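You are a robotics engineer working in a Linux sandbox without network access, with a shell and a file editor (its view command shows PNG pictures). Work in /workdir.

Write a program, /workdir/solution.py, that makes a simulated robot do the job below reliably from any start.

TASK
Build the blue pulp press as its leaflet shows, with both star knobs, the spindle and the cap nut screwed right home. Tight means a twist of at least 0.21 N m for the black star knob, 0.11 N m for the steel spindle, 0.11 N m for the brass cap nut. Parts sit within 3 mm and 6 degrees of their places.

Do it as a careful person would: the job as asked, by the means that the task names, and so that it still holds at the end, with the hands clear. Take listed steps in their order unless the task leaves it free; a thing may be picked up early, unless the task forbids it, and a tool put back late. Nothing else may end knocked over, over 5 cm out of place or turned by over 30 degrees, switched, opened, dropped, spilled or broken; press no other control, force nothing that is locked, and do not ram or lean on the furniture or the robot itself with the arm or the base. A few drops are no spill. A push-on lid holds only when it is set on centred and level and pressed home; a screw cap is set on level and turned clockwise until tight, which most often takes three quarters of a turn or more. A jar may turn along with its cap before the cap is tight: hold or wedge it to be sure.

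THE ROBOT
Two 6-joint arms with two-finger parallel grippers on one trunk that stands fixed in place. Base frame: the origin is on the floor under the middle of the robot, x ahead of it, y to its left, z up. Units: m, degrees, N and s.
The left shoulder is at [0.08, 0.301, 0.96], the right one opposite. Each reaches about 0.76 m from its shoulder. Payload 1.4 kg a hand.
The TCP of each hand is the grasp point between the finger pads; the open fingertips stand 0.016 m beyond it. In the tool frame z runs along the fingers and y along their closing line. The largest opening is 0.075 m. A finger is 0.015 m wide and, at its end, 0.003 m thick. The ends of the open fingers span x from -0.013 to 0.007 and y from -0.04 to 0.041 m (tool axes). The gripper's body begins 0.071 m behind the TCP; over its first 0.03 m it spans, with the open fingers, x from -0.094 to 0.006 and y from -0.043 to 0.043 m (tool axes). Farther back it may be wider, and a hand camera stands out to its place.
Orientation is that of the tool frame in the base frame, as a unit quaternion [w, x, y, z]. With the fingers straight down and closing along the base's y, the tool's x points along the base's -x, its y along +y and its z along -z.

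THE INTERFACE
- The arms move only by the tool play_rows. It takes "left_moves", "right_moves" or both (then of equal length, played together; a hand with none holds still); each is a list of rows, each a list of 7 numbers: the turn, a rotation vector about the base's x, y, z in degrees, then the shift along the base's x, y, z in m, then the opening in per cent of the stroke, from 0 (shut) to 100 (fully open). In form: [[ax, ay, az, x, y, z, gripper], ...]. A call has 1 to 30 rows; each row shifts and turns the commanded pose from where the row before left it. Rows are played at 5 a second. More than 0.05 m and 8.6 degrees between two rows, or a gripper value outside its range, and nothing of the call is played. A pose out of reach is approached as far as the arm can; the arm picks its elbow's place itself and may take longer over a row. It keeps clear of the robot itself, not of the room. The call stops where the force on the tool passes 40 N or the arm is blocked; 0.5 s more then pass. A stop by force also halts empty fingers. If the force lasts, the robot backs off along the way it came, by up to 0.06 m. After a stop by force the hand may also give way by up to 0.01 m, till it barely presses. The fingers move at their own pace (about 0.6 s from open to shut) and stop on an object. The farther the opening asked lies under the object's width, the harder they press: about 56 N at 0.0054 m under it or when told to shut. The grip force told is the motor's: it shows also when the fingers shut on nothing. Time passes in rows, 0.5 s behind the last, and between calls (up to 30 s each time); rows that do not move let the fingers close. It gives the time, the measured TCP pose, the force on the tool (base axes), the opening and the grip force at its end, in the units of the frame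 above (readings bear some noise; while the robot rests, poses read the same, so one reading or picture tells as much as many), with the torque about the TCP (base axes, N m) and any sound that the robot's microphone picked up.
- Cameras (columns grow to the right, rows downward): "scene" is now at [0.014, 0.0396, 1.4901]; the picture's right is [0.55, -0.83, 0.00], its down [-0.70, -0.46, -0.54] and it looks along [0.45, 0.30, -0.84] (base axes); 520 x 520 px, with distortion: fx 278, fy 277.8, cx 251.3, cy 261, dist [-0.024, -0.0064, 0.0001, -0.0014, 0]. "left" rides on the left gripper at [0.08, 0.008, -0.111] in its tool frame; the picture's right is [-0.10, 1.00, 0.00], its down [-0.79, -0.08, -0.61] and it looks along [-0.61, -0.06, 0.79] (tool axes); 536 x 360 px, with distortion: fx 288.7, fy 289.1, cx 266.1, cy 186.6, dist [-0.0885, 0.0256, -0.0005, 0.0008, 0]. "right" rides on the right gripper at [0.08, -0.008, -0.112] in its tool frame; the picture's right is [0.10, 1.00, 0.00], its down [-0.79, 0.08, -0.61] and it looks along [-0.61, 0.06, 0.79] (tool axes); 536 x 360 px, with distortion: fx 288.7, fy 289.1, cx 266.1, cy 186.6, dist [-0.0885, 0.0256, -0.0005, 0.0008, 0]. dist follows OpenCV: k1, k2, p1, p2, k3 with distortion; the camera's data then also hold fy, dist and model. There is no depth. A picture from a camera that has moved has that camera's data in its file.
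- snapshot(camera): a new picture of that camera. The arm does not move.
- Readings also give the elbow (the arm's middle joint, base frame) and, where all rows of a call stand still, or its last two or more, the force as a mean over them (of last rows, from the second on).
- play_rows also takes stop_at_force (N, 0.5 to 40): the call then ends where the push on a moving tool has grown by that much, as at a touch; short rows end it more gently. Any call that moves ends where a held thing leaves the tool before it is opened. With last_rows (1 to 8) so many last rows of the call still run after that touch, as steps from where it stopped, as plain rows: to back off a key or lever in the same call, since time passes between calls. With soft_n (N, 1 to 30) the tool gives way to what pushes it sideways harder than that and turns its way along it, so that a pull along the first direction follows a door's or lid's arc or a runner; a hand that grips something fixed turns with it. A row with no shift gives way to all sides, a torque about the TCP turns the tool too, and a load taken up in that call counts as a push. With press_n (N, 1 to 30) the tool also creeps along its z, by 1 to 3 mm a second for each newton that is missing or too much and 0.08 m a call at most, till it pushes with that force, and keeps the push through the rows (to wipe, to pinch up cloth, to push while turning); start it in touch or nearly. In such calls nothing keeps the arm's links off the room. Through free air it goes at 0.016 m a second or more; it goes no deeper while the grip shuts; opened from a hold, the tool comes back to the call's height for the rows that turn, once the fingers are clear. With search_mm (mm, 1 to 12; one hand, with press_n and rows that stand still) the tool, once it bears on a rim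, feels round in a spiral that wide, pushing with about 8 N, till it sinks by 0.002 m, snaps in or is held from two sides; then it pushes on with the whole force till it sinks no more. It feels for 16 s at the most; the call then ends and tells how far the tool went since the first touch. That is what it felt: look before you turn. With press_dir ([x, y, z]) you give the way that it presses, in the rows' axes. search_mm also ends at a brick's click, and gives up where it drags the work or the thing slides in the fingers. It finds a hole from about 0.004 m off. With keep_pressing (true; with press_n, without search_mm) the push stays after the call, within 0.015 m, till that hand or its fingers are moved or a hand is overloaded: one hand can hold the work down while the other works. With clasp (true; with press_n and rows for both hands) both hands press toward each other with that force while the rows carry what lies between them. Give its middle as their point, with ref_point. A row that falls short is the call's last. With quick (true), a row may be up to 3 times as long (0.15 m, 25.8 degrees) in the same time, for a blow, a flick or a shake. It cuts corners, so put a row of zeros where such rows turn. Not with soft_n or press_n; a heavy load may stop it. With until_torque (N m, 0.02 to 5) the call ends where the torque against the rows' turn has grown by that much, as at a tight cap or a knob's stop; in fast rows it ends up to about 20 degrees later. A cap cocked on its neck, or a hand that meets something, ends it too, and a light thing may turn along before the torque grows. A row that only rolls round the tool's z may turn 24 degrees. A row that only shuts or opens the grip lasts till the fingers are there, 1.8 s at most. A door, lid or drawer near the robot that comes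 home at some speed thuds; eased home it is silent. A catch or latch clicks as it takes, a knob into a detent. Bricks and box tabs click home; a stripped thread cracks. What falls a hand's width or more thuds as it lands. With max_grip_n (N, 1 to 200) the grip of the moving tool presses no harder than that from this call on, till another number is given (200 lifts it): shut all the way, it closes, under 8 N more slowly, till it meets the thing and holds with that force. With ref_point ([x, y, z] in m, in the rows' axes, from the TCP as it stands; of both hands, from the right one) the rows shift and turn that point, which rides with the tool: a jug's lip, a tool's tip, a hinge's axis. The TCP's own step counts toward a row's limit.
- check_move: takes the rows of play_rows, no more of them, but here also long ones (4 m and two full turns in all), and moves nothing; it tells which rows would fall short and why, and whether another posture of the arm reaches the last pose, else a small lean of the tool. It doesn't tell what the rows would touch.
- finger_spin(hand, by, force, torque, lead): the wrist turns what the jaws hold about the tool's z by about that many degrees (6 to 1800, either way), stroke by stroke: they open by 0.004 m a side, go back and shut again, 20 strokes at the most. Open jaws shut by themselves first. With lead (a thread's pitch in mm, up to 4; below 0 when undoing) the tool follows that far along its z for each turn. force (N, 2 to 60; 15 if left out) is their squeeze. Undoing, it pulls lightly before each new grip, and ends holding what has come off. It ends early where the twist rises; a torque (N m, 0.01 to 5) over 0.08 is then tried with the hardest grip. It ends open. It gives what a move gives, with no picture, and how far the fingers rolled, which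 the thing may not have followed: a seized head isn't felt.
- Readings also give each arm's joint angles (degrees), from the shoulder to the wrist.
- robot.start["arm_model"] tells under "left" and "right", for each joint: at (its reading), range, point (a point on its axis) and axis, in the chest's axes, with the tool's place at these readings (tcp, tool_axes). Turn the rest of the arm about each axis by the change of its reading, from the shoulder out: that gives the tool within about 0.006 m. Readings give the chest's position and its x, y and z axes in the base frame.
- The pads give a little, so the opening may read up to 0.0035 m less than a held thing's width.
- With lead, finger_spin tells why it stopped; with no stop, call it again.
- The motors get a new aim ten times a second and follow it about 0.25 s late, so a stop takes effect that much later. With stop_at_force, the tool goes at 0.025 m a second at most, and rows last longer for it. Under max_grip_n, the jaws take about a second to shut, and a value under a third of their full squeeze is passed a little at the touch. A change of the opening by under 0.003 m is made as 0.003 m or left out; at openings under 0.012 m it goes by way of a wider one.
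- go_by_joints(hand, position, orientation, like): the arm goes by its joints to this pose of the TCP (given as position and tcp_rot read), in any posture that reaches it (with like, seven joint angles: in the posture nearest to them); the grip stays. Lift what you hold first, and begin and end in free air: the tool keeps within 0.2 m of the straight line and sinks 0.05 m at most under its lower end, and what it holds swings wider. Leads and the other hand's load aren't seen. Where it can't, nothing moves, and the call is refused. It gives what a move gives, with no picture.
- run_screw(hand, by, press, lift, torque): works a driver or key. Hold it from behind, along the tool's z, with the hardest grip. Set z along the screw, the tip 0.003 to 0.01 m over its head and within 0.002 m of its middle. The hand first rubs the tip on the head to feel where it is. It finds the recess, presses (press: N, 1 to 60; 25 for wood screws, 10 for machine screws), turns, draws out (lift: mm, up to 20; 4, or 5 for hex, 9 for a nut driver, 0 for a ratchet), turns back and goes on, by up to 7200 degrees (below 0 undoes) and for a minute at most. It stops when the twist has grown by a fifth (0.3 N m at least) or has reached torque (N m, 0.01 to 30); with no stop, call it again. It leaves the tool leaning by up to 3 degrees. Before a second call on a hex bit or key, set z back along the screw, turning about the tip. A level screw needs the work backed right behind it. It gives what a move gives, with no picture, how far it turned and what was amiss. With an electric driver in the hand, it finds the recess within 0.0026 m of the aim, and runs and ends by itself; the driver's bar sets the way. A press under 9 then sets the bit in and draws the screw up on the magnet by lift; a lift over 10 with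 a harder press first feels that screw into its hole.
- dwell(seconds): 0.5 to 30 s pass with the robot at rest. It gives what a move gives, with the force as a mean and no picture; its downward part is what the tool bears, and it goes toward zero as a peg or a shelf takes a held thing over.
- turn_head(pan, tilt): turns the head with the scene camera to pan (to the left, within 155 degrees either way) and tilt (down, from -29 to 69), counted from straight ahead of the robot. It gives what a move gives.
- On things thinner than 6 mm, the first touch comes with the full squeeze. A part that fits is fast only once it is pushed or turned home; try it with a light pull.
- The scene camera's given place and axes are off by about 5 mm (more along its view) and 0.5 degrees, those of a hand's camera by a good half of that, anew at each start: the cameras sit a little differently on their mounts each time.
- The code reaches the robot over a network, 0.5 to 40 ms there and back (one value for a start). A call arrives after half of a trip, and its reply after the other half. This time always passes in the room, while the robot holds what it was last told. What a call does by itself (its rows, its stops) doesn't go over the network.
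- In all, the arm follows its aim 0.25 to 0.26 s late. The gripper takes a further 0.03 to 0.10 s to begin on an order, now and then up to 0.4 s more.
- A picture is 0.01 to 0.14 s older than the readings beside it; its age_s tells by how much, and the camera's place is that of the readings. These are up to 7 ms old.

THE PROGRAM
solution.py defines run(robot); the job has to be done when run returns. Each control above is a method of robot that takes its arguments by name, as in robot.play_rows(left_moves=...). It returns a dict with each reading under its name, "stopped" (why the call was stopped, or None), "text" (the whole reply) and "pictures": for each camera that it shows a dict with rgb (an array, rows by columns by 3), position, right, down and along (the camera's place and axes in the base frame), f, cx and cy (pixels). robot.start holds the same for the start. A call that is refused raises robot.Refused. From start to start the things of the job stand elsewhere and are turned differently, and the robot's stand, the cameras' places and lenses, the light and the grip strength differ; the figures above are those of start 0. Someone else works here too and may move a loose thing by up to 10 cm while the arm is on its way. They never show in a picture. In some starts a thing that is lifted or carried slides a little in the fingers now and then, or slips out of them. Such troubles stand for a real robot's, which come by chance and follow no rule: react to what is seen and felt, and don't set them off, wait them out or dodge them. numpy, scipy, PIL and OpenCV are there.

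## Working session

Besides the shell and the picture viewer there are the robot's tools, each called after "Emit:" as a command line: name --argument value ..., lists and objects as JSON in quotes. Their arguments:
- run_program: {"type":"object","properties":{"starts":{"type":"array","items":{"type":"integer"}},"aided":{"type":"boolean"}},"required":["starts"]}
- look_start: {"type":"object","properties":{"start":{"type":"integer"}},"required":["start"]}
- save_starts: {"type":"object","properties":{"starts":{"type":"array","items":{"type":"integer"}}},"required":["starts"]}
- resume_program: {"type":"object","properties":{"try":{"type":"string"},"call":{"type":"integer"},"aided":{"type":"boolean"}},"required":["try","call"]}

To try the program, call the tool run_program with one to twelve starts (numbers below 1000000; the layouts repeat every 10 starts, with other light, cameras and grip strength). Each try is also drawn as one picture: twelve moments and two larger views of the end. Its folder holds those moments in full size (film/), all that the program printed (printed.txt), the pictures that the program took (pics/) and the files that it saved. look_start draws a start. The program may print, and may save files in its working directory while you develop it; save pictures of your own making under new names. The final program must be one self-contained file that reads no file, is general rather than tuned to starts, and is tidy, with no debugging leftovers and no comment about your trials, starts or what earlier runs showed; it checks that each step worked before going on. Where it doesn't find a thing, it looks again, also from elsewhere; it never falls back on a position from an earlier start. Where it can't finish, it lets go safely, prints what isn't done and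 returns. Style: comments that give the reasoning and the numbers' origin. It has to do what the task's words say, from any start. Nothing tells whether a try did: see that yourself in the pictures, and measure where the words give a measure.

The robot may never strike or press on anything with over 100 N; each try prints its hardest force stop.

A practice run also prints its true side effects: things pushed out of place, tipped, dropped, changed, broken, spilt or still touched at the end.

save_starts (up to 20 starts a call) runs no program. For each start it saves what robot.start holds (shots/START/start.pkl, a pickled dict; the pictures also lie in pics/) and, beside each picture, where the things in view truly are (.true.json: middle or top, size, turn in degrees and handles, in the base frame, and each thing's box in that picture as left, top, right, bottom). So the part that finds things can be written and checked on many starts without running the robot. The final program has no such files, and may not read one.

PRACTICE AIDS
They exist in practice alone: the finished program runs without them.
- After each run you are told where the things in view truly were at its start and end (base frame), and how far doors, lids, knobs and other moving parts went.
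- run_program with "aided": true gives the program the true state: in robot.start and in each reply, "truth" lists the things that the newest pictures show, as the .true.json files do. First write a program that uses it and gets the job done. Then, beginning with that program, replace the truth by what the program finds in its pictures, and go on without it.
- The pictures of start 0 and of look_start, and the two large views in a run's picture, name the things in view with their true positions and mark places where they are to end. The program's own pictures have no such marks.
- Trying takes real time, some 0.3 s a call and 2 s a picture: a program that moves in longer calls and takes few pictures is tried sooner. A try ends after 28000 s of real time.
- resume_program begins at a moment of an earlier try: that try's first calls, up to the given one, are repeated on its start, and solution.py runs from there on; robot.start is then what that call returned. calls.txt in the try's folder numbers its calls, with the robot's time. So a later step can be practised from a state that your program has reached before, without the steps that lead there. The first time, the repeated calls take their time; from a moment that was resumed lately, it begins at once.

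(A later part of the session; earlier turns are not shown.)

```bash
cd /workdir && cat src/50_arm.py src/60_room.py
```

```text
# ----------------------------------------------------------------------- moving an arm

class Mishap(Exception):
    """A step went wrong in a way that a fresh attempt may put right."""


class Lost(Mishap):
    """A thing has to be looked for before the next attempt."""

    def __init__(self, thing, why):
        super().__init__(why)
        self.thing = thing


class Arm:
    """One arm, driven joint by joint.

    The robot follows rows of tool poses, but its errors belong to the joints: each reads a
    fixed angle wrong (`offset`) and trails its aim by its friction, and the whole arm sits a
    little askew on the trunk (`stand`). So all motion is planned in true joint angles, and
    the aim leads each moving joint by the lag that it will have.
    """

    PLAY = np.array([0.18, 0.06, 0, 0.03, 0.09, 0.07])      # a link trails its motor by this
    SCATTER = np.array([0.04, 0.1, 0.1, 0.35, 0.25, 0.2])   # of a joint's smallest moves

    def __init__(self, robot, name):
        self.robot, self.name, self.side = robot, name, SIDES[name]
        self.offset, self.held = np.zeros(6), None
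        self.stand = self.usual_stand = np.eye(4)
        self.learnt = np.zeros((2, 6))      # lag beyond the usual, going down and going up
        self.way, self.reading, self.trail = np.ones(6), 0, 0
        self.read(robot.start)
        self.aim, self.asked = self.reading, WIDEST
        self.mount = inverse(self.hand.T) @ camera_pose(robot.start["pictures"][name])

    def read(self, reply):
        w, x, y, z = reply[self.name + "_tcp_rot"]
        T = pose(Rotation.from_quat([x, y, z, w]).as_matrix(), reply[self.name + "_position"])
        before, self.reading = self.reading, joints_for(self.side, T)
        self.trail = np.clip(self.trail + self.reading - before, -self.PLAY, self.PLAY)
        self.opening = max(reply[self.name + "_grip_width"], 0)
        self.renew()

    def renew(self):
        """A new frame for the hand, so that earlier pictures keep theirs."""
        self.q = self.reading + self.offset - self.trail
        self.hand = Frame(self.pose(self.q))
        if self.held:
            self.held.parent = self.hand

    def believe(self):
        """Keeps, for the moves near here, what a picture has shown of the hand's pose."""
        self.stand = self.hand.T @ inverse(tool_pose(self.side, self.q))

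    def pose(self, q):
        return self.stand @ tool_pose(self.side, q)

    def joints(self, T):
        return joints_for(self.side, inverse(self.stand) @ T)

    def balls(self, q, *riders):
        centres, radii = arm_balls(self.side, q, *riders)
        return carried(self.stand, centres), radii

    def leeway(self, q):
        return leeway(q - self.offset)

    def lead(self, q, way, push=np.zeros(6)):
        """Degrees by which the aim must lead joints that move `way` (1, -1, or 0 to rest in
        the middle of their friction). The shoulder's friction grows with the reach. `push`
        is a twist and a force to bear on the work, besides the weight of what is held."""
        T = self.pose(q)
        reach = norm((T[:3, 3] - shoulder(self.side))[:2])
        friction = np.array([0.45, 0.3 + 2.4 * reach, 1.0, 0.8, 0.85, 0.8])
        if self.held:
            weight = np.array([0, 0, PARTS[self.held.name].weight])
            lever = carried(T @ self.held.local, self.held.shape.centre) - T[:3, 3]
            push = push + np.r_[np.cross(lever, weight), weight]
        effort = jacobian(self.side, q).T @ np.r_[push[:3], np.degrees(push[3:])] / STIFFNESS
        learnt = self.learnt.mean(0) + way * (self.learnt[1] - self.learnt[0]) / 2
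        return way * (friction + self.PLAY) + learnt + effort

    def play(self, aims, rest=0, **options):
        """Sends aims (joint angles as read) as rows, split to stay within a row's limits.
        Tells whether the torque that the options may name has ended them."""
        grip, rows = 100 * self.asked / WIDEST, []
        poses = tool_pose(self.side, np.array([self.aim, *aims]))
        for step in gap(poses[:-1], poses[1:]) if len(aims) else ():
            n = 1 + int(max(norm(step[:3]) / 8.55, norm(step[3:]) / 0.049))
            rows += [[*(step / n), grip]] * n
        rows += [[0] * 6 + [grip]] * rest
        calls = -(-len(rows) // 30)
        for i in range(calls):
            part = rows[i * len(rows) // calls:(i + 1) * len(rows) // calls]
            reply = self.robot.play_rows(**{self.name + "_moves": part}, **options)
            self.read(reply)
            if reply["stopped"]:
                self.aim = self.reading
                if "torque" in reply["stopped"] and "until_torque" in options:
                    return True
                raise Mishap(f"the {self.name} arm {reply['stopped']}")
        if len(aims):
            self.aim = aims[-1]
        return False

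    def aims_along(self, path, push=np.zeros(6)):
        """The aims for a path of true angles. Friction holds a joint best that has under 0.1
        degrees to go in all, if its aim leaves it in peace."""
        aims, reached, way = [], self.q, np.zeros(6)
        for q in path:
            moves = np.abs(q - reached) > np.where((q - reached) * way > 0, 0, 0.1)
            way = np.where(moves, np.sign(q - reached), way)
            reached = np.where(moves, q, reached)
            aims.append(np.where(way, reached - self.offset, self.reading)
                        + self.lead(q, way, push))
        self.way = way
        return aims

    def paced(self, corners, pace):
        """Rows through the corners that start and end gently. At a pace of 1 the fastest
        row takes the hand 35 mm or turns a joint 7 degrees."""
        Q = np.array([self.q, *corners])
        steps = np.diff(Q, axis=0)
        travel = [norm(jacobian(self.side, q + d / 2)[3:] @ d) for q, d in zip(Q, steps)]
        cost = np.maximum(np.array(travel) / 0.035, np.abs(steps).max(1) / 7) / pace + 1e-6
        run = np.r_[0, np.cumsum(cost)]
        rows = np.arange(4 + int(run[-1])) + 0.5
        done = np.cumsum(np.minimum(np.minimum(rows / 3, rows[::-1] / 4), 1))
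        return np.stack([np.interp(run[-1] * done / done[-1], run, q) for q in Q.T], 1)

    def move(self, corners, pace=1.0, free=True, rest=3, push=np.zeros(6), **options):
        """Moves through joint angles. In free air, what is left over teaches the lags."""
        path = self.paced(corners, pace)
        lately = path[-1] - (path[-5] if len(path) > 4 else self.q)
        stopped = self.play(self.aims_along(path, push), rest, **options)
        if free:
            self.learn(path[-1], lately * self.way > 0.4, 0.5)
        return stopped

    def relax(self):
        """Puts the aims in the middle of the joints' friction, where nothing creeps."""
        self.play([self.reading + self.lead(self.q, np.zeros(6))])

    def learn(self, goal, joints, gain):
        miss = np.clip(goal - self.q, -1, 1) * joints
        self.learnt[(self.way > 0).astype(int), np.arange(6)] += gain * miss
        self.learnt = self.learnt.clip(-1.5, 1.5)

    def trim(self, goal, slack, point=np.zeros(3), tries=12):
        """Nudges the tool's `point` to within `slack` (a twist) of its place at the pose
        `goal`. A joint sticks and then jumps, so only those move whose gain outweighs their
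        scatter (which grows by a fifth of the step), and from rest they are first aimed a little short."""
        subsets = np.array(list(itertools.product((False, True), repeat=6)))
        way, short = np.zeros(6), np.zeros(6)
        for tried in range(tries + 1):
            here = self.hand.T @ shift(*point)
            miss = gap(here, goal @ shift(*point)) / slack
            if np.abs(miss).max() < 1 or tried == tries:
                break
            J = jacobian(self.side, self.q, here[:3, 3]) / slack[:, None]
            lever, Js = norm(J.T), J * subsets[:, None]
            Jt = np.swapaxes(Js, 1, 2)
            moves = np.linalg.solve(Jt @ Js + np.diag((0.2 * lever) ** 2), Jt @ miss[:, None])[..., 0]
            cost = (norm(moves @ J.T - miss) ** 2
                    + norm(lever * np.hypot(subsets * self.SCATTER, 0.2 * moves)) ** 2)
            step = moves[1 + cost[1:].argmin()]
            going_on, way = np.sign(step) == way, np.sign(step)
            rested = self.reading + self.lead(self.q, 0.75 * way) + 0.7 * step
            creep = self.aim + way * np.maximum(0.8 * np.abs(step), 0.06 + short)
            before = self.q
            self.play([np.where(going_on & (way != 0), creep, rested)], 2)
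            short = np.where((self.q - before) * way < 0.05, 0.08, 0)
        self.relax()
        return np.abs(miss).max()

    def sunk(self, q, depth, point):
        """The angles q with the shoulder moved so far that the tool's `point` is lower."""
        rate = jacobian(self.side, q, carried(self.pose(q), point))[5, 1]
        return q - [0, depth / rate, 0, 0, 0, 0]

    def sink(self, depth, point):
        """The last millimetres down are left to the shoulder, while friction holds the other
        joints: that way nothing jumps aside."""
        self.move([self.sunk(self.q, depth, point)], 0.05, free=False)

    def line(self, goal):
        """Joint angles along a straight line from here to a tool pose."""
        twist = gap(self.hand.T, goal)
        n = 2 + int(max(norm(twist[3:]) / 0.01, norm(twist[:3]) / 4))
        return self.joints(nudged(self.hand.T, np.outer(np.linspace(0, 1, n)[1:], twist)))

    def grip(self, opening, force=200):
        self.asked = min(opening, WIDEST)
        self.play([], 1, max_grip_n=force)

    def riders(self, opening=None):
        """Balls for the fingers and for what they hold, in the tool's frame."""
        balls = finger_balls(self.opening if opening is None else opening)
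        if self.held:
            skin = carried(self.held.local, self.held.shape.skin)
            balls = np.r_[balls, np.c_[skin, np.zeros(len(skin))]]
        return balls


def camera_pose(picture):
    axes = np.array([picture["right"], picture["down"], picture["along"]]).T
    return squared(pose(axes, picture["position"]))


# ------------------------------------------------------------ finding a way through the room

ROOMY = 0.025       # clearance on the way: at speed the hand strays by a good centimetre
PARKED = np.array([0, -35, 100, 80, 90, 0.0])   # folded over the shoulder, out of all views


class Room:
    """What stands where, and how the arms get about between it."""

    def __init__(self, robot):
        self.robot = robot
        self.arms = [Arm(robot, name) for name in SIDES]
        self.head = Frame(camera_pose(robot.start["pictures"]["scene"]))
        self.things, self.clutter = [], None
        self.table = 0.74           # a usual table; the first pictures measure it
        self.surveyed = False
        self.dice = np.random.default_rng(0)

    def other(self, arm):
        return self.arms[arm is self.arms[0]]

    def look(self, arm=None):
        """A picture from an arm's hand, or else from the head."""
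        name = arm.name if arm else "scene"
        picture = self.robot.snapshot(camera=name)["pictures"][name]
        return View(picture, Frame(arm.mount, arm.hand) if arm else self.head,
                    *self.in_the_way(arm))

    def in_the_way(self, looking):
        hands, balls = [TRUNK], [np.zeros((0, 4))]
        for arm in self.arms:
            hands.append(Thing("hand", hand_shape(arm.opening), np.eye(4), arm.hand))
            if arm is not looking:
                centres, radii = arm.balls(arm.q)
                balls.append(np.c_[centres, radii + 3 * MM])
        return hands, np.concatenate(balls)

    def clearance(self, arm, Q, riders, ignore=(), alone=False):
        """The room round the arm at each of the joint angles Q, up to ROOMY."""
        centres, radii = arm.balls(Q, riders)
        P, r = centres.reshape(-1, 3), np.tile(radii, len(Q))
        # Till the table has been surveyed, anything up to the rods' height may stand on it.
        # After that its height is known better than any thing's place, hence the 4 mm.
        floor = self.table + (-4 * MM if self.surveyed else ROD_TOP * MM)
        room = np.minimum(P[:, 2] - floor - r, ROOMY)
        for thing in self.things + [TRUNK]:
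            if thing is not arm.held and thing not in ignore:
                T, shape = thing.T, thing.shape
                near = norm(P - carried(T, shape.centre)) < shape.radius + r + room
                if near.any():
                    room[near] = np.minimum(
                        room[near], shape.distance(carried(inverse(T), P[near])) - r[near])
        if self.clutter:
            low = P[:, 2] - r < self.clutter.maxes[2] + ROOMY
            room[low] = np.minimum(room[low], self.clutter.query(
                P[low], distance_upper_bound=0.08)[0] - r[low] - 5 * MM)
        if not alone:
            # 20 mm more for the other arm, or the robot would take avoiding action itself.
            other = self.other(arm)
            C, R = other.balls(other.q, finger_balls(other.opening)[::3])
            near = (np.abs(P - P.clip(C.min(0), C.max(0))).max(1) < r + 0.09)
            room[near] = np.minimum(room[near], (cdist(P[near], C) - R).min(1) - r[near] - 0.02)
        return room.reshape(len(Q), -1).min(1)

    def route(self, arm, goal):
        """Corners of a clear path to the joint angles `goal`, or None. Detours are drawn at
        random, upwards and towards the shoulder only: no picture vouches for the far side."""
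        riders, ends = arm.riders(), np.array([arm.q, goal])
        tips = arm.pose(ends)[:, :3, 3]
        tight = self.clearance(arm, ends, riders)

        def clear(Q):
            # Near an end in a tight spot, the room has only to grow with the distance.
            away = cdist(arm.pose(Q)[:, :3, 3], tips)
            need = np.minimum((tight - 3 * MM + 0.3 * np.maximum(away - 0.03, 0)).min(1), ROOMY - MM)
            return self.clearance(arm, Q, riders) >= need

        def passable(a, b):
            n = 3 + int(np.abs(b - a) @ [0.5, 0.5, 0.4, 0.25, 0.2, 0.15] / 0.7)
            Q = np.linspace(a, b, n)
            return clear(Q[2::5]).all() and clear(Q).all()

        def shortest(Q):
            Q = np.r_[ends, Q]
            length, checked = cdist(*[Q * [1, 1, 0.8, 0.5, 0.4, 0.3]] * 2) + 3, set()
            while (before := dijkstra(length, indices=0, return_predecessors=True)[1])[1] >= 0:
                nodes = [1]
                while nodes[0] != 0:
                    nodes.insert(0, before[nodes[0]])
                for a, b in zip(nodes, nodes[1:]):
                    if (a, b) not in checked and not passable(Q[a], Q[b]):
                        length[a, b] = length[b, a] = np.inf
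                        break
                    checked.add((a, b))
                else:
                    return list(Q[nodes[1:]])
            return None

        if passable(*ends):
            return [goal]
        n = 400
        T = arm.pose(ends[0] + self.dice.uniform(-0.6, 1.6, (n, 1)).clip(0, 1) * (ends[1] - ends[0]))
        swing = turn("z", bearing(T[:, :3, 3] - shoulder(arm.side)))[:, :3, :3]
        step = self.dice.uniform([-1, -0.4, -0.1], [0.1, 0.4, 1], (n, 3))
        step *= self.dice.uniform(0.03, 0.3, (n, 1))
        T[:, :3, 3] += (swing @ step[..., None])[..., 0]
        over_ends = shift(z=np.array([0.03, 0.06, 0.1, 0.14, 0.18]))[:, None] @ arm.pose(ends)
        Q = arm.joints(np.r_[over_ends.reshape(-1, 4, 4), T])
        Q = Q[arm.leeway(Q) > 4]
        Q = Q[clear(Q)]
        folded = [PARKED + [q[0], 0, 0, 0, 0, 0] for q in ends]
        return shortest(Q[:24]) or shortest(np.r_[Q[:60], folded])

    def travel(self, arm, goal, insist=True):
        """Goes to the joint angles `goal`, the slower the less room there is. Tells whether
        there was a way."""
        arm.stand = arm.usual_stand
        arm.renew()
        corners = arm.leeway(goal) > 0 and self.route(arm, goal)
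        if not corners and insist and self.park(self.other(arm)):
            corners = self.route(arm, goal)
        if not corners and insist:
            raise Mishap(f"no clear way for the {arm.name} arm")
        for corner in corners or ():
            Q = np.linspace(arm.q, corner, 13)[1:]
            pace = np.clip(self.clearance(arm, Q, arm.riders()) / ROOMY, 0.3, 0.7 if arm.held else 1)
            last = corner is corners[-1] and goal is not PARKED
            arm.move(Q, pace, free=last, rest=3 * last)
        return bool(corners)

    def park(self, arm):
        """Folds an arm away; tells whether it moved."""
        return np.abs(arm.q - PARKED).max() > 5 and self.travel(arm, PARKED, insist=False)

    def vantages(self, arm, target, near, far, n=12000):
        """Random clear joint angles from which the hand's camera faces a point, with the
        cameras' poses. The point lies above the fingertips in the picture, or between them."""
        draw = lambda low, high: self.dice.uniform(low, high, n)
        heading = bearing(target - shoulder(arm.side)) + draw(-80, 80)
        T = (turn("z", heading) @ turn("y", -draw(-20, 65)) @ turn("x", draw(-15, 15)) @ DOWN)
        up = draw(-0.1, 0.45)
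        ray = unit(np.c_[draw(-1, 1) * np.where(up > 0.25, 0.35, 0.08), -up, np.ones(n)])
        T[:, :3, 3] = target - (T @ arm.mount @ shift(*(ray.T * draw(near, far))))[:, :3, 3]
        Q = arm.joints(T)
        Q = Q[(arm.leeway(Q) > 6) & (Q[:, 1] > PARKED[1] - 10)][:400]
        Q = Q[self.clearance(arm, Q, arm.riders()) >= ROOMY - MM] if len(Q) else Q
        return Q, arm.pose(Q) @ arm.mount

    def share_in_view(self, arm, cameras, P):
        """For each pose of a hand's camera, the share of the points that it would show past
        its own fingers. The picture spans 40 degrees to each side and 30 upwards."""
        C = carried(inverse(cameras), P).reshape(-1, 3)
        shown = (np.abs(C[:, :2]) < C[:, 2:] * [0.85, 0.58]).all(1)
        shown[shown] = ~hand_shape(arm.opening).hides(carried(arm.mount, C[shown]), arm.mount[:3, 3])
        return shown.reshape(len(cameras), -1).mean(1)
```

```bash
cd /workdir && cat src/70_survey.py src/75_planning.py
```

```text
# ------------------------------------------------------ getting to know robot and table

class Survey(Room):
    """Finds the base, measures the robot's own errors against it, then finds the parts."""

    def find_base(self):
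        pan, tilt = self.robot.start["head pan, tilt"]
        for more in (0, 25, -25):
            if more:
                self.robot.turn_head(pan=pan + more, tilt=tilt)
            view = self.look()
            chart = Chart([view], shift(0.48, 0, self.table), (0.8, 1.4))
            for T in chart.candidates("base", np.eye(4), range(-180, 180, 5), 3):
                base = Thing("base", SHAPES["base"], T)
                found = fit([view], [base], [base], {base: spread((0, 0, 3), (5, 5, 10))},
                            (4, 3, 3, 2, 2))[0]
                if found[base] > 0.5 and chart.colour_share(base, []) > 0.6:
                    self.base, self.things, self.table = base, [base], T[2, 3]
                    self.guess = base.T
                    return view
        raise Mishap("the base is nowhere to be seen")

    def fit_mount(self, arm, views):
        """The camera's true place on the hand, from where its pictures show the fingers."""
        camera, copies = Frame(arm.mount), [copy.copy(view) for view in views]
        for view in copies:
            view.camera, view.hands, view.balls = camera, [], view.balls[:0]
        fingers = Thing("fingers", finger_outlines(arm.side, arm.opening), np.eye(4))
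        fit(copies, [fingers], [], {camera: spread(0.3, 4)}, (16, 16, 12, 12, 8, 8, 5, 5, 3, 2, 2))
        arm.mount = camera.T
        for view in views:
            seen_from = view.camera.T
            view.camera.local = arm.mount
            view.camera.parent.T = seen_from @ inverse(arm.mount)

    def sight_base(self, arm, visited):
        """Takes a picture of the whole base from a posture unlike those visited, and finds
        from it where the hand truly is. The readings may be 6 degrees off at first."""
        centre = carried(self.base.T, [0, -0.02, 0.04])
        Q, cameras = self.vantages(arm, centre, 0.22, 0.55)
        distance = norm(cameras[:, :3, 3] - centre)
        merit = self.share_in_view(arm, cameras, carried(self.base.T, self.base.shape.skin[::9]))
        merit = merit ** 3 / distance ** 2
        if visited:
            merit *= cdist(Q * [2, 1, 1, 1, 1, 0.5], np.array(visited) * [2, 1, 1, 1, 1, 0.5]).min(1)
        self.travel(arm, Q[merit.argmax()])
        view, hand = self.look(arm), arm.hand
        right, down, along = view.camera.T[:3, :3].T
        eye, aim = view.eye - hand.T[:3, 3], centre - hand.T[:3, 3]
        for step, n in ((0.5, 12), (0.3, 3)):
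            hunt([view], [self.base], self.things, hand, twist_grid(
                (turning(right, step, eye), n), (turning(down, step, eye), n),
                (turning(unit(aim - eye), 3 * step, eye), 2)))
        found, _, doubt = fit([view], [self.base], self.things, {hand: spread(2, 12)})
        return view, found[self.base], doubt[hand]

    def solve_offsets(self, sightings):
        """The arms' errors and the base's pose that explain all sightings of the base best.
        The sizes expected of them were measured against the level table; flexing leaves
        about 0.6 mm and 0.15 degrees that none of them explains."""
        taken = [(self.arms.index(arm), angles, inverse(self.base.T) @ view.camera.parent.T,
                  np.linalg.inv(np.linalg.cholesky(doubt + spread(0.15, 0.6) ** 2)))
                 for arm, angles, view, doubt in sightings]

        def errors(x):
            offsets = x[:12].reshape(2, 6) * [1.3, 0.8, 0.8, 1.8, 1.8, 1.8]
            askew = x[12:24].reshape(2, 6) @ spread((0.4, 0.4, 0), (6, 6, 2)) - [0, 1.1, 0, 0, 0, 0]
            seats = [shift(*shoulder(arm.side)) for arm in self.arms]
            stands = [nudged(T, twist) @ inverse(T) for T, twist in zip(seats, askew)]
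            return offsets, stands, nudged(self.guess, spread((0, 0, 1), (10, 10, 8))[:, 2:] @ x[24:])

        def misfit(x):
            offsets, stands, base = errors(x)
            return np.concatenate([x] + [
                weight @ gap(base @ seen, stands[i] @ tool_pose(self.arms[i].side, angles + offsets[i]))
                for i, angles, seen, weight in taken])

        x = least_squares(misfit, np.zeros(28), loss="soft_l1", f_scale=2).x
        offsets, stands, self.base.T = errors(x)
        self.table = self.base.T[2, 3]
        for (_, _, view, _), (_, _, seen, _) in zip(sightings, taken):
            view.camera.parent.T = self.base.T @ seen
        for arm, offset, stand in zip(self.arms, offsets, stands):
            arm.offset, arm.stand, arm.usual_stand = offset, stand, stand
            arm.renew()
        return misfit(x)

    def calibrate(self):
        """Six good sightings for each arm; returns their pictures."""
        sightings = []
        for arm in self.arms:
            visited, views = [], []
            while len(views) < 6:
                if len(visited) == 12:
                    raise Mishap(f"the {arm.name} hand gets no clear picture of the base")
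                view, found, doubt = self.sight_base(arm, visited)
                visited.append(arm.q)
                if found > 0.5:
                    views.append(view)
                    sightings.append((arm, arm.q - arm.offset, view, doubt))
                    self.fit_mount(arm, views)
                    self.solve_offsets(sightings)
            self.park(arm)
        return [view for _, _, view, _ in sightings]

    def glance(self, point):
        """A picture of a place on the table, from as steeply above as the nearer arm gets."""
        arm = min(self.arms, key=lambda a: norm(shoulder(a.side) - point))
        Q, cameras = self.vantages(arm, point, 0.25, 0.5)
        x, y = grid(*[np.linspace(-0.12, 0.12, 7)] * 2)
        sight = cameras[:, :3, 3] - point
        merit = self.share_in_view(arm, cameras, point + np.c_[x, y, 0 * x]) ** 2
        self.travel(arm, Q[(merit * sight[:, 2] / norm(sight) ** 3).argmax()])
        return self.look(arm)

    def find_leaflet(self, views):
        """The board that carries the leaflet leans behind the press. Its drawings would pass
        for parts, and the hands must stay off it."""
        board = Thing("leaflet", SHAPES["leaflet"], self.base.T @ shift(y=0.2))
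        known, back = [self.base, board], self.base.T[:3, 1]
        hunt(views, [board], known, board, twist_grid((sliding(back, 3), 30), (turning(UP, 0.7), 25)))
        hunt(views, [board], known, board,
             twist_grid((sliding(board.T[:3, 0], 2), 100), (sliding(back, 2), 2)))
        if fit(views, [board], known, {board: spread((0, 0, 1), (5, 5, 0))}, (4, 3, 2))[0][board] > 0.5:
            self.things.append(board)

    def likeness(self, thing, views):
        """Lays a thing on the pictures that show it best; tells how well it fits them."""
        known = [t for t in self.things if t is not thing] + [thing]
        best = sorted(views, key=lambda v: -v.edges(thing, known)[3].sum())[:5]
        found, in_view, _ = fit(best, [thing], known, {thing: spread((0, 0, 8), (4, 4, 0))},
                                (4, 3, 2, 2))
        return found[thing] * (in_view[thing] > 15)

    def spot(self, name, chart, count=4):
        """The best match for a part in a chart, with its likeness."""
        rest = LYING if name == "spindle" else np.eye(4)
        matches = [(0, None)]
        for T in chart.candidates(name, rest, YAWS.get(name, [0]), count):
            thing = Thing(name, SHAPES[name], T)
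            merit = self.likeness(thing, chart.views) * min(chart.colour_share(thing, self.things) / 0.5, 1)
            if not any(overlap(thing, other) for other in self.things):
                matches.append((merit, thing))
        self.log = [round(m, 2) for m, _ in matches[1:]]
        return max(matches, key=lambda match: match[0])

    def chart(self, views, origin, size):
        return Chart(views, origin, size, [t for t in self.things if t.name != "holder"])

    def find_clutter(self, views):
        """Other things on the table: where all pictures see a colour that no known part has."""
        chart = Chart(views, self.base.T, (1.3, 0.5), self.things)
        solid, points = True, [np.array([[0, 0, 0.0]])]
        for z in range(8, 140, 16):
            solid = solid & (chart.layer(z, "vivid").real > 0.8)
            i, j = np.nonzero(cv2.erode(np.uint8(solid), np.ones((3, 3)))[::2, ::2])
            points += [chart.place(2 * i, 2 * j, (z + more) * MM)[:, :3, 3] for more in (0, 16)]
        self.clutter = cKDTree(np.concatenate(points))

    def place_view(self, view):
        """Corrects a hand's picture by the things that are known."""
        known = [t for t in self.things if t.name not in ("leaflet", "spindle")]
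        fit([view], known, self.things, {view.camera.parent: spread(0.4, 3)}, (6, 4, 3, 2))
        return view

    def find_again(self, thing):
        """Looks for a thing that has been moved: round its last place, then everywhere."""
        self.things.remove(thing)
        last, views = np.r_[thing.T[:2, 3], self.table], []
        for size, points in (((0.34, 0.34), [last, last]),):
            views += [self.place_view(self.glance(point)) for point in points]
            merit, found = self.spot(thing.name, self.chart(views, shift(*last), size))
            self.note("again", thing.name, self.log)
            if merit > 0.4:
                thing.parent, thing.local = None, found.T
                self.things.append(thing)
                return
        raise Mishap(f"the {thing.name} is nowhere to be seen")

    def survey(self):
        for arm in self.arms:
            self.park(arm)
        views = [self.find_base()] + self.calibrate()
        fit(views[:1], [self.base], self.things, {self.head: spread(0.5, 5)})
        for x in (-0.25, 0.27):
            views += [self.glance(carried(self.base.T, [x, y, 0])) for y in (-0.1, 0.1)]
            for arm in self.arms:
                self.park(arm)
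        self.find_parts(views)
        return views

    def find_parts(self, views):
        self.find_leaflet(views)
        # Each round leaves out what the ones before have found: the faintest parts come last.
        for names in (("yoke", "holder", "ram", "wheel", "knob", "knob", "nut", "dish", "basket", "disc"),
                      ("cup", "pillar", "pillar"), ("spindle",)):
            chart = self.chart(views, self.base.T, (0.9, 0.48))
            for name in names:
                merit, thing = self.spot(name, chart)
                print(name, self.log)
                if thing:
                    self.things.append(thing)
        self.find_clutter(views)
        self.surveyed = True


UP = np.array([0, 0, 1.0])
LYING = at(z=14.5) @ turn("y", 90) @ at(z=-44)      # the spindle, balanced on its collar
YAWS = dict(knob=range(0, 72, 12), dish=range(0, 360, 10), yoke=range(0, 180, 5),
            holder=range(0, 360, 5), spindle=range(0, 180, 6))


def overlap(a, b):
    inside = b.shape.distance(carried(inverse(b.T) @ a.T, a.shape.skin)) < -1 * MM
    apart = norm(carried(a.T, a.shape.centre) - carried(b.T, b.shape.centre))
    return inside.mean() > 0.1 or (apart < 15 * MM and "holder" not in (a.name, b.name))


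# -------------------------------------------------------------------- choosing the grasps
# The press stands too far off for fingers that point straight down. So the hand is tilted
# about its closing line: the pads stay upright, and a part stays as level as it was taken.

PINCH = np.array([0, 0, 8 * MM])    # where the pads hold a part, in the tool's frame
SPINS = np.arange(0.0, 360, 7.5)


class Grasp(NamedTuple):
    unspun: np.ndarray      # the tool's pose in the part's frame
    width: float

    def tool(self, spin):
        return turn("z", spin) @ self.unspun

    def gape(self, spare):
        return min(self.width + spare, WIDEST)


@functools.cache
def grasps(name):
    """All ways to hold a part, and a table over them and the spins about the part's axis
    of how good they are: 0 where the hand would meet the part short of its pads."""
    part, pinch = PARTS[name], shift(*-PINCH)
    found = [Grasp(at(z=part.pinch) @ turn("y", -tilt) @ DOWN @ pinch, part.width * MM)
             for tilt in range(-180, 180, 5)]
    if name == "spindle":
        # Where it lies across the reach, the fingertips take its collar by the two faces.
        found += [Grasp(at(16, z=44) @ turn("y", -90) @ turn("z", roll) @ pinch, 16 * MM)
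                  for roll in (90, -90)]
    good = np.zeros((len(found), len(SPINS)))
    for row, grasp in zip(good, found):
        balls = np.r_[finger_balls(grasp.width + 4 * MM), body_balls(1)[3]]
        P = carried(grasp.tool(SPINS), balls[:, :3]).reshape(-1, 3)
        row[:] = (SHAPES[name].distance(P).reshape(len(SPINS), -1) > balls[:, 3]).all(1)
    return found, good


class Carry(NamedTuple):
    """One pick and place: the spins are about the part's axis, at its start and its goal."""
    arm: Arm
    grasp: Grasp
    spin: float
    spin_there: float
    stop: np.ndarray        # a resting place on the way, or None for the part's seat


class Planner(Survey):

    def ease(self, arm, tools, opening, rises, thing):
        """How comfortably an arm reaches tool poses, and those `rises` above them: 0 where
        it can't, and 1 with 15 degrees to each joint's limit and 8 mm round the hand."""
        Q = arm.joints(shift(z=np.array(rises))[:, None] @ tools)
        ease = np.clip((arm.leeway(Q).min(0) - 2) / 13, 0, 1)
        for q in Q:
            if ease.any():
                room = self.clearance(arm, q[ease > 0], finger_balls(opening), [thing], alone=True)
                ease[ease > 0] = np.minimum(ease[ease > 0], np.clip((room - MM) / (7 * MM), 0, 1))
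        return ease

    def holds(self, thing, T, rise=0.05, spare=0.018):
        """The ease of a part's grasps at the pose T: a table over arms, grasps and spins."""
        found, good = grasps(thing.name)
        tools = T @ np.array([grasp.tool(SPINS) for grasp in found])
        # A tilt of 25 degrees reaches well and leaves the camera a good view. Pads that lean
        # by over 30 degrees can't get round a lying part.
        good = good * (1 - (155 - lean(tools)) ** 2 / 8000) * (lean(tools) > 105)
        good *= np.abs(tools[..., 2, 1]) < 0.5
        table = np.zeros((len(self.arms),) + good.shape)
        for ease, arm in zip(table, self.arms):
            for width in {grasp.width for grasp in found}:
                chosen = (good > 0) & np.array([[grasp.width == width] for grasp in found])
                ease[chosen] = good[chosen] * self.ease(
                    arm, tools[chosen], min(width + spare, WIDEST), (0, rise / 2, rise), thing)
        return table

    def resting_places(self, thing):
        """Poses in which a part could be put down for a new grasp: among the places where
        the parts first lay, the free one that is handiest for each arm, and for both."""
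        P = self.bench
        room = np.min([t.shape.distance(carried(inverse(t.T), P + [0, 0, 5 * MM]))
                       for t in self.things if t is not thing], 0) - thing.shape.radius
        away = np.array([norm((P - shoulder(arm.side))[:, :2]) for arm in self.arms])
        rest = LYING if thing.name == "spindle" else np.eye(4)
        yaws = np.arange(0.0, 360, 30) if thing.name in ("spindle", "dish", "yoke") else np.zeros(1)
        places = []
        for distance in (*away, away.max(0)):
            merit = np.minimum(room, 0.07) - 0.5 * np.abs(distance - 0.35) - 9 * (room < 0.012)
            if merit.max() > -1:
                places += list(shift(*P[merit.argmax()]) @ turn("z", yaws) @ rest)
        return places

    def plan(self, thing, seat):
        """The next carry towards a part's seat, or None if no hand gets at the part."""
        part = PARTS[thing.name]
        period = len(SPINS) // part.turns if part.turns else 1

        def kept(table):
            # A part keeps its grasp through a carry, but for the spins that look alike.
            return neighbourly(table).reshape(-1, len(SPINS) // period, period)

        def link(a, b):
            return np.sqrt(a.max(1) * b.max(1))

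        start = kept(self.holds(thing, thing.T))
        goal, stop = kept(self.holds(thing, seat, part.entry * MM + 0.03, 0.008)), None
        direct = link(start, goal).max()
        if direct < 0.45 and start.any():
            places = self.resting_places(thing)
            tables = [kept(self.holds(thing, T)) for T in places]
            onward = [link(a, goal).max() for a in tables]
            onward = [max(onward[i], *[0.6 * min(link(a, b).max(), more) for b, more in zip(tables, onward)])
                      for i, a in enumerate(tables)]
            merit = [0.6 * np.sqrt(link(start, a).max() * more) for a, more in zip(tables, onward)]
            self.note("staging", direct, max(merit, default=0), max(onward, default=0))
            if max(merit, default=0) > direct:
                goal, stop = tables[np.argmax(merit)], places[np.argmax(merit)]
        merit = link(start, goal)
        if not merit.any():
            return None
        row, column = np.unravel_index(merit.argmax(), merit.shape)
        found = grasps(thing.name)[0]
        spins = [SPINS[table[row, :, column].argmax() * period + column] for table in (start, goal)]
        self.note("plan", thing.name, merit.max(), row // len(found), row % len(found) * 5 - 180, spins, stop is None)
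        return Carry(self.arms[row // len(found)], found[row % len(found)], *spins, stop)

    def plan_strokes(self, thing, seat):
        """The arm, the grasp and the run of spins that turn a part best. A long stroke saves
        regrips, but its ends must not be awkward."""
        table = self.holds(thing, seat, PARTS[thing.name].thread * MM + 0.03, 0.012)
        worst, best = table, (0,)
        for n in range(1, 19):
            worst = np.minimum(worst, np.roll(table, n, -1))
            merit = np.minimum(worst, 0.55) * n / (n + 4) + 0.05 * worst
            if merit.max() > best[0]:
                best = (merit.max(), n, *np.unravel_index(merit.argmax(), merit.shape))
        if not best[0]:
            raise Mishap(f"no hand can turn the {thing.name}")
        _, n, side, row, first = best
        self.note("strokes", thing.name, best[0], side, row * 5 - 180, SPINS[first], n * 7.5)
        return self.arms[side], grasps(thing.name)[0][row], SPINS[first] - SPINS[:n + 1]


def neighbourly(ease):
    """Prefers the middle of a range of good spins."""
    return np.where(ease > 0, 0.6 * ease + 0.4 * np.mean(
        [np.roll(ease, k, -1) for k in range(-4, 5)], 0), 0)
```

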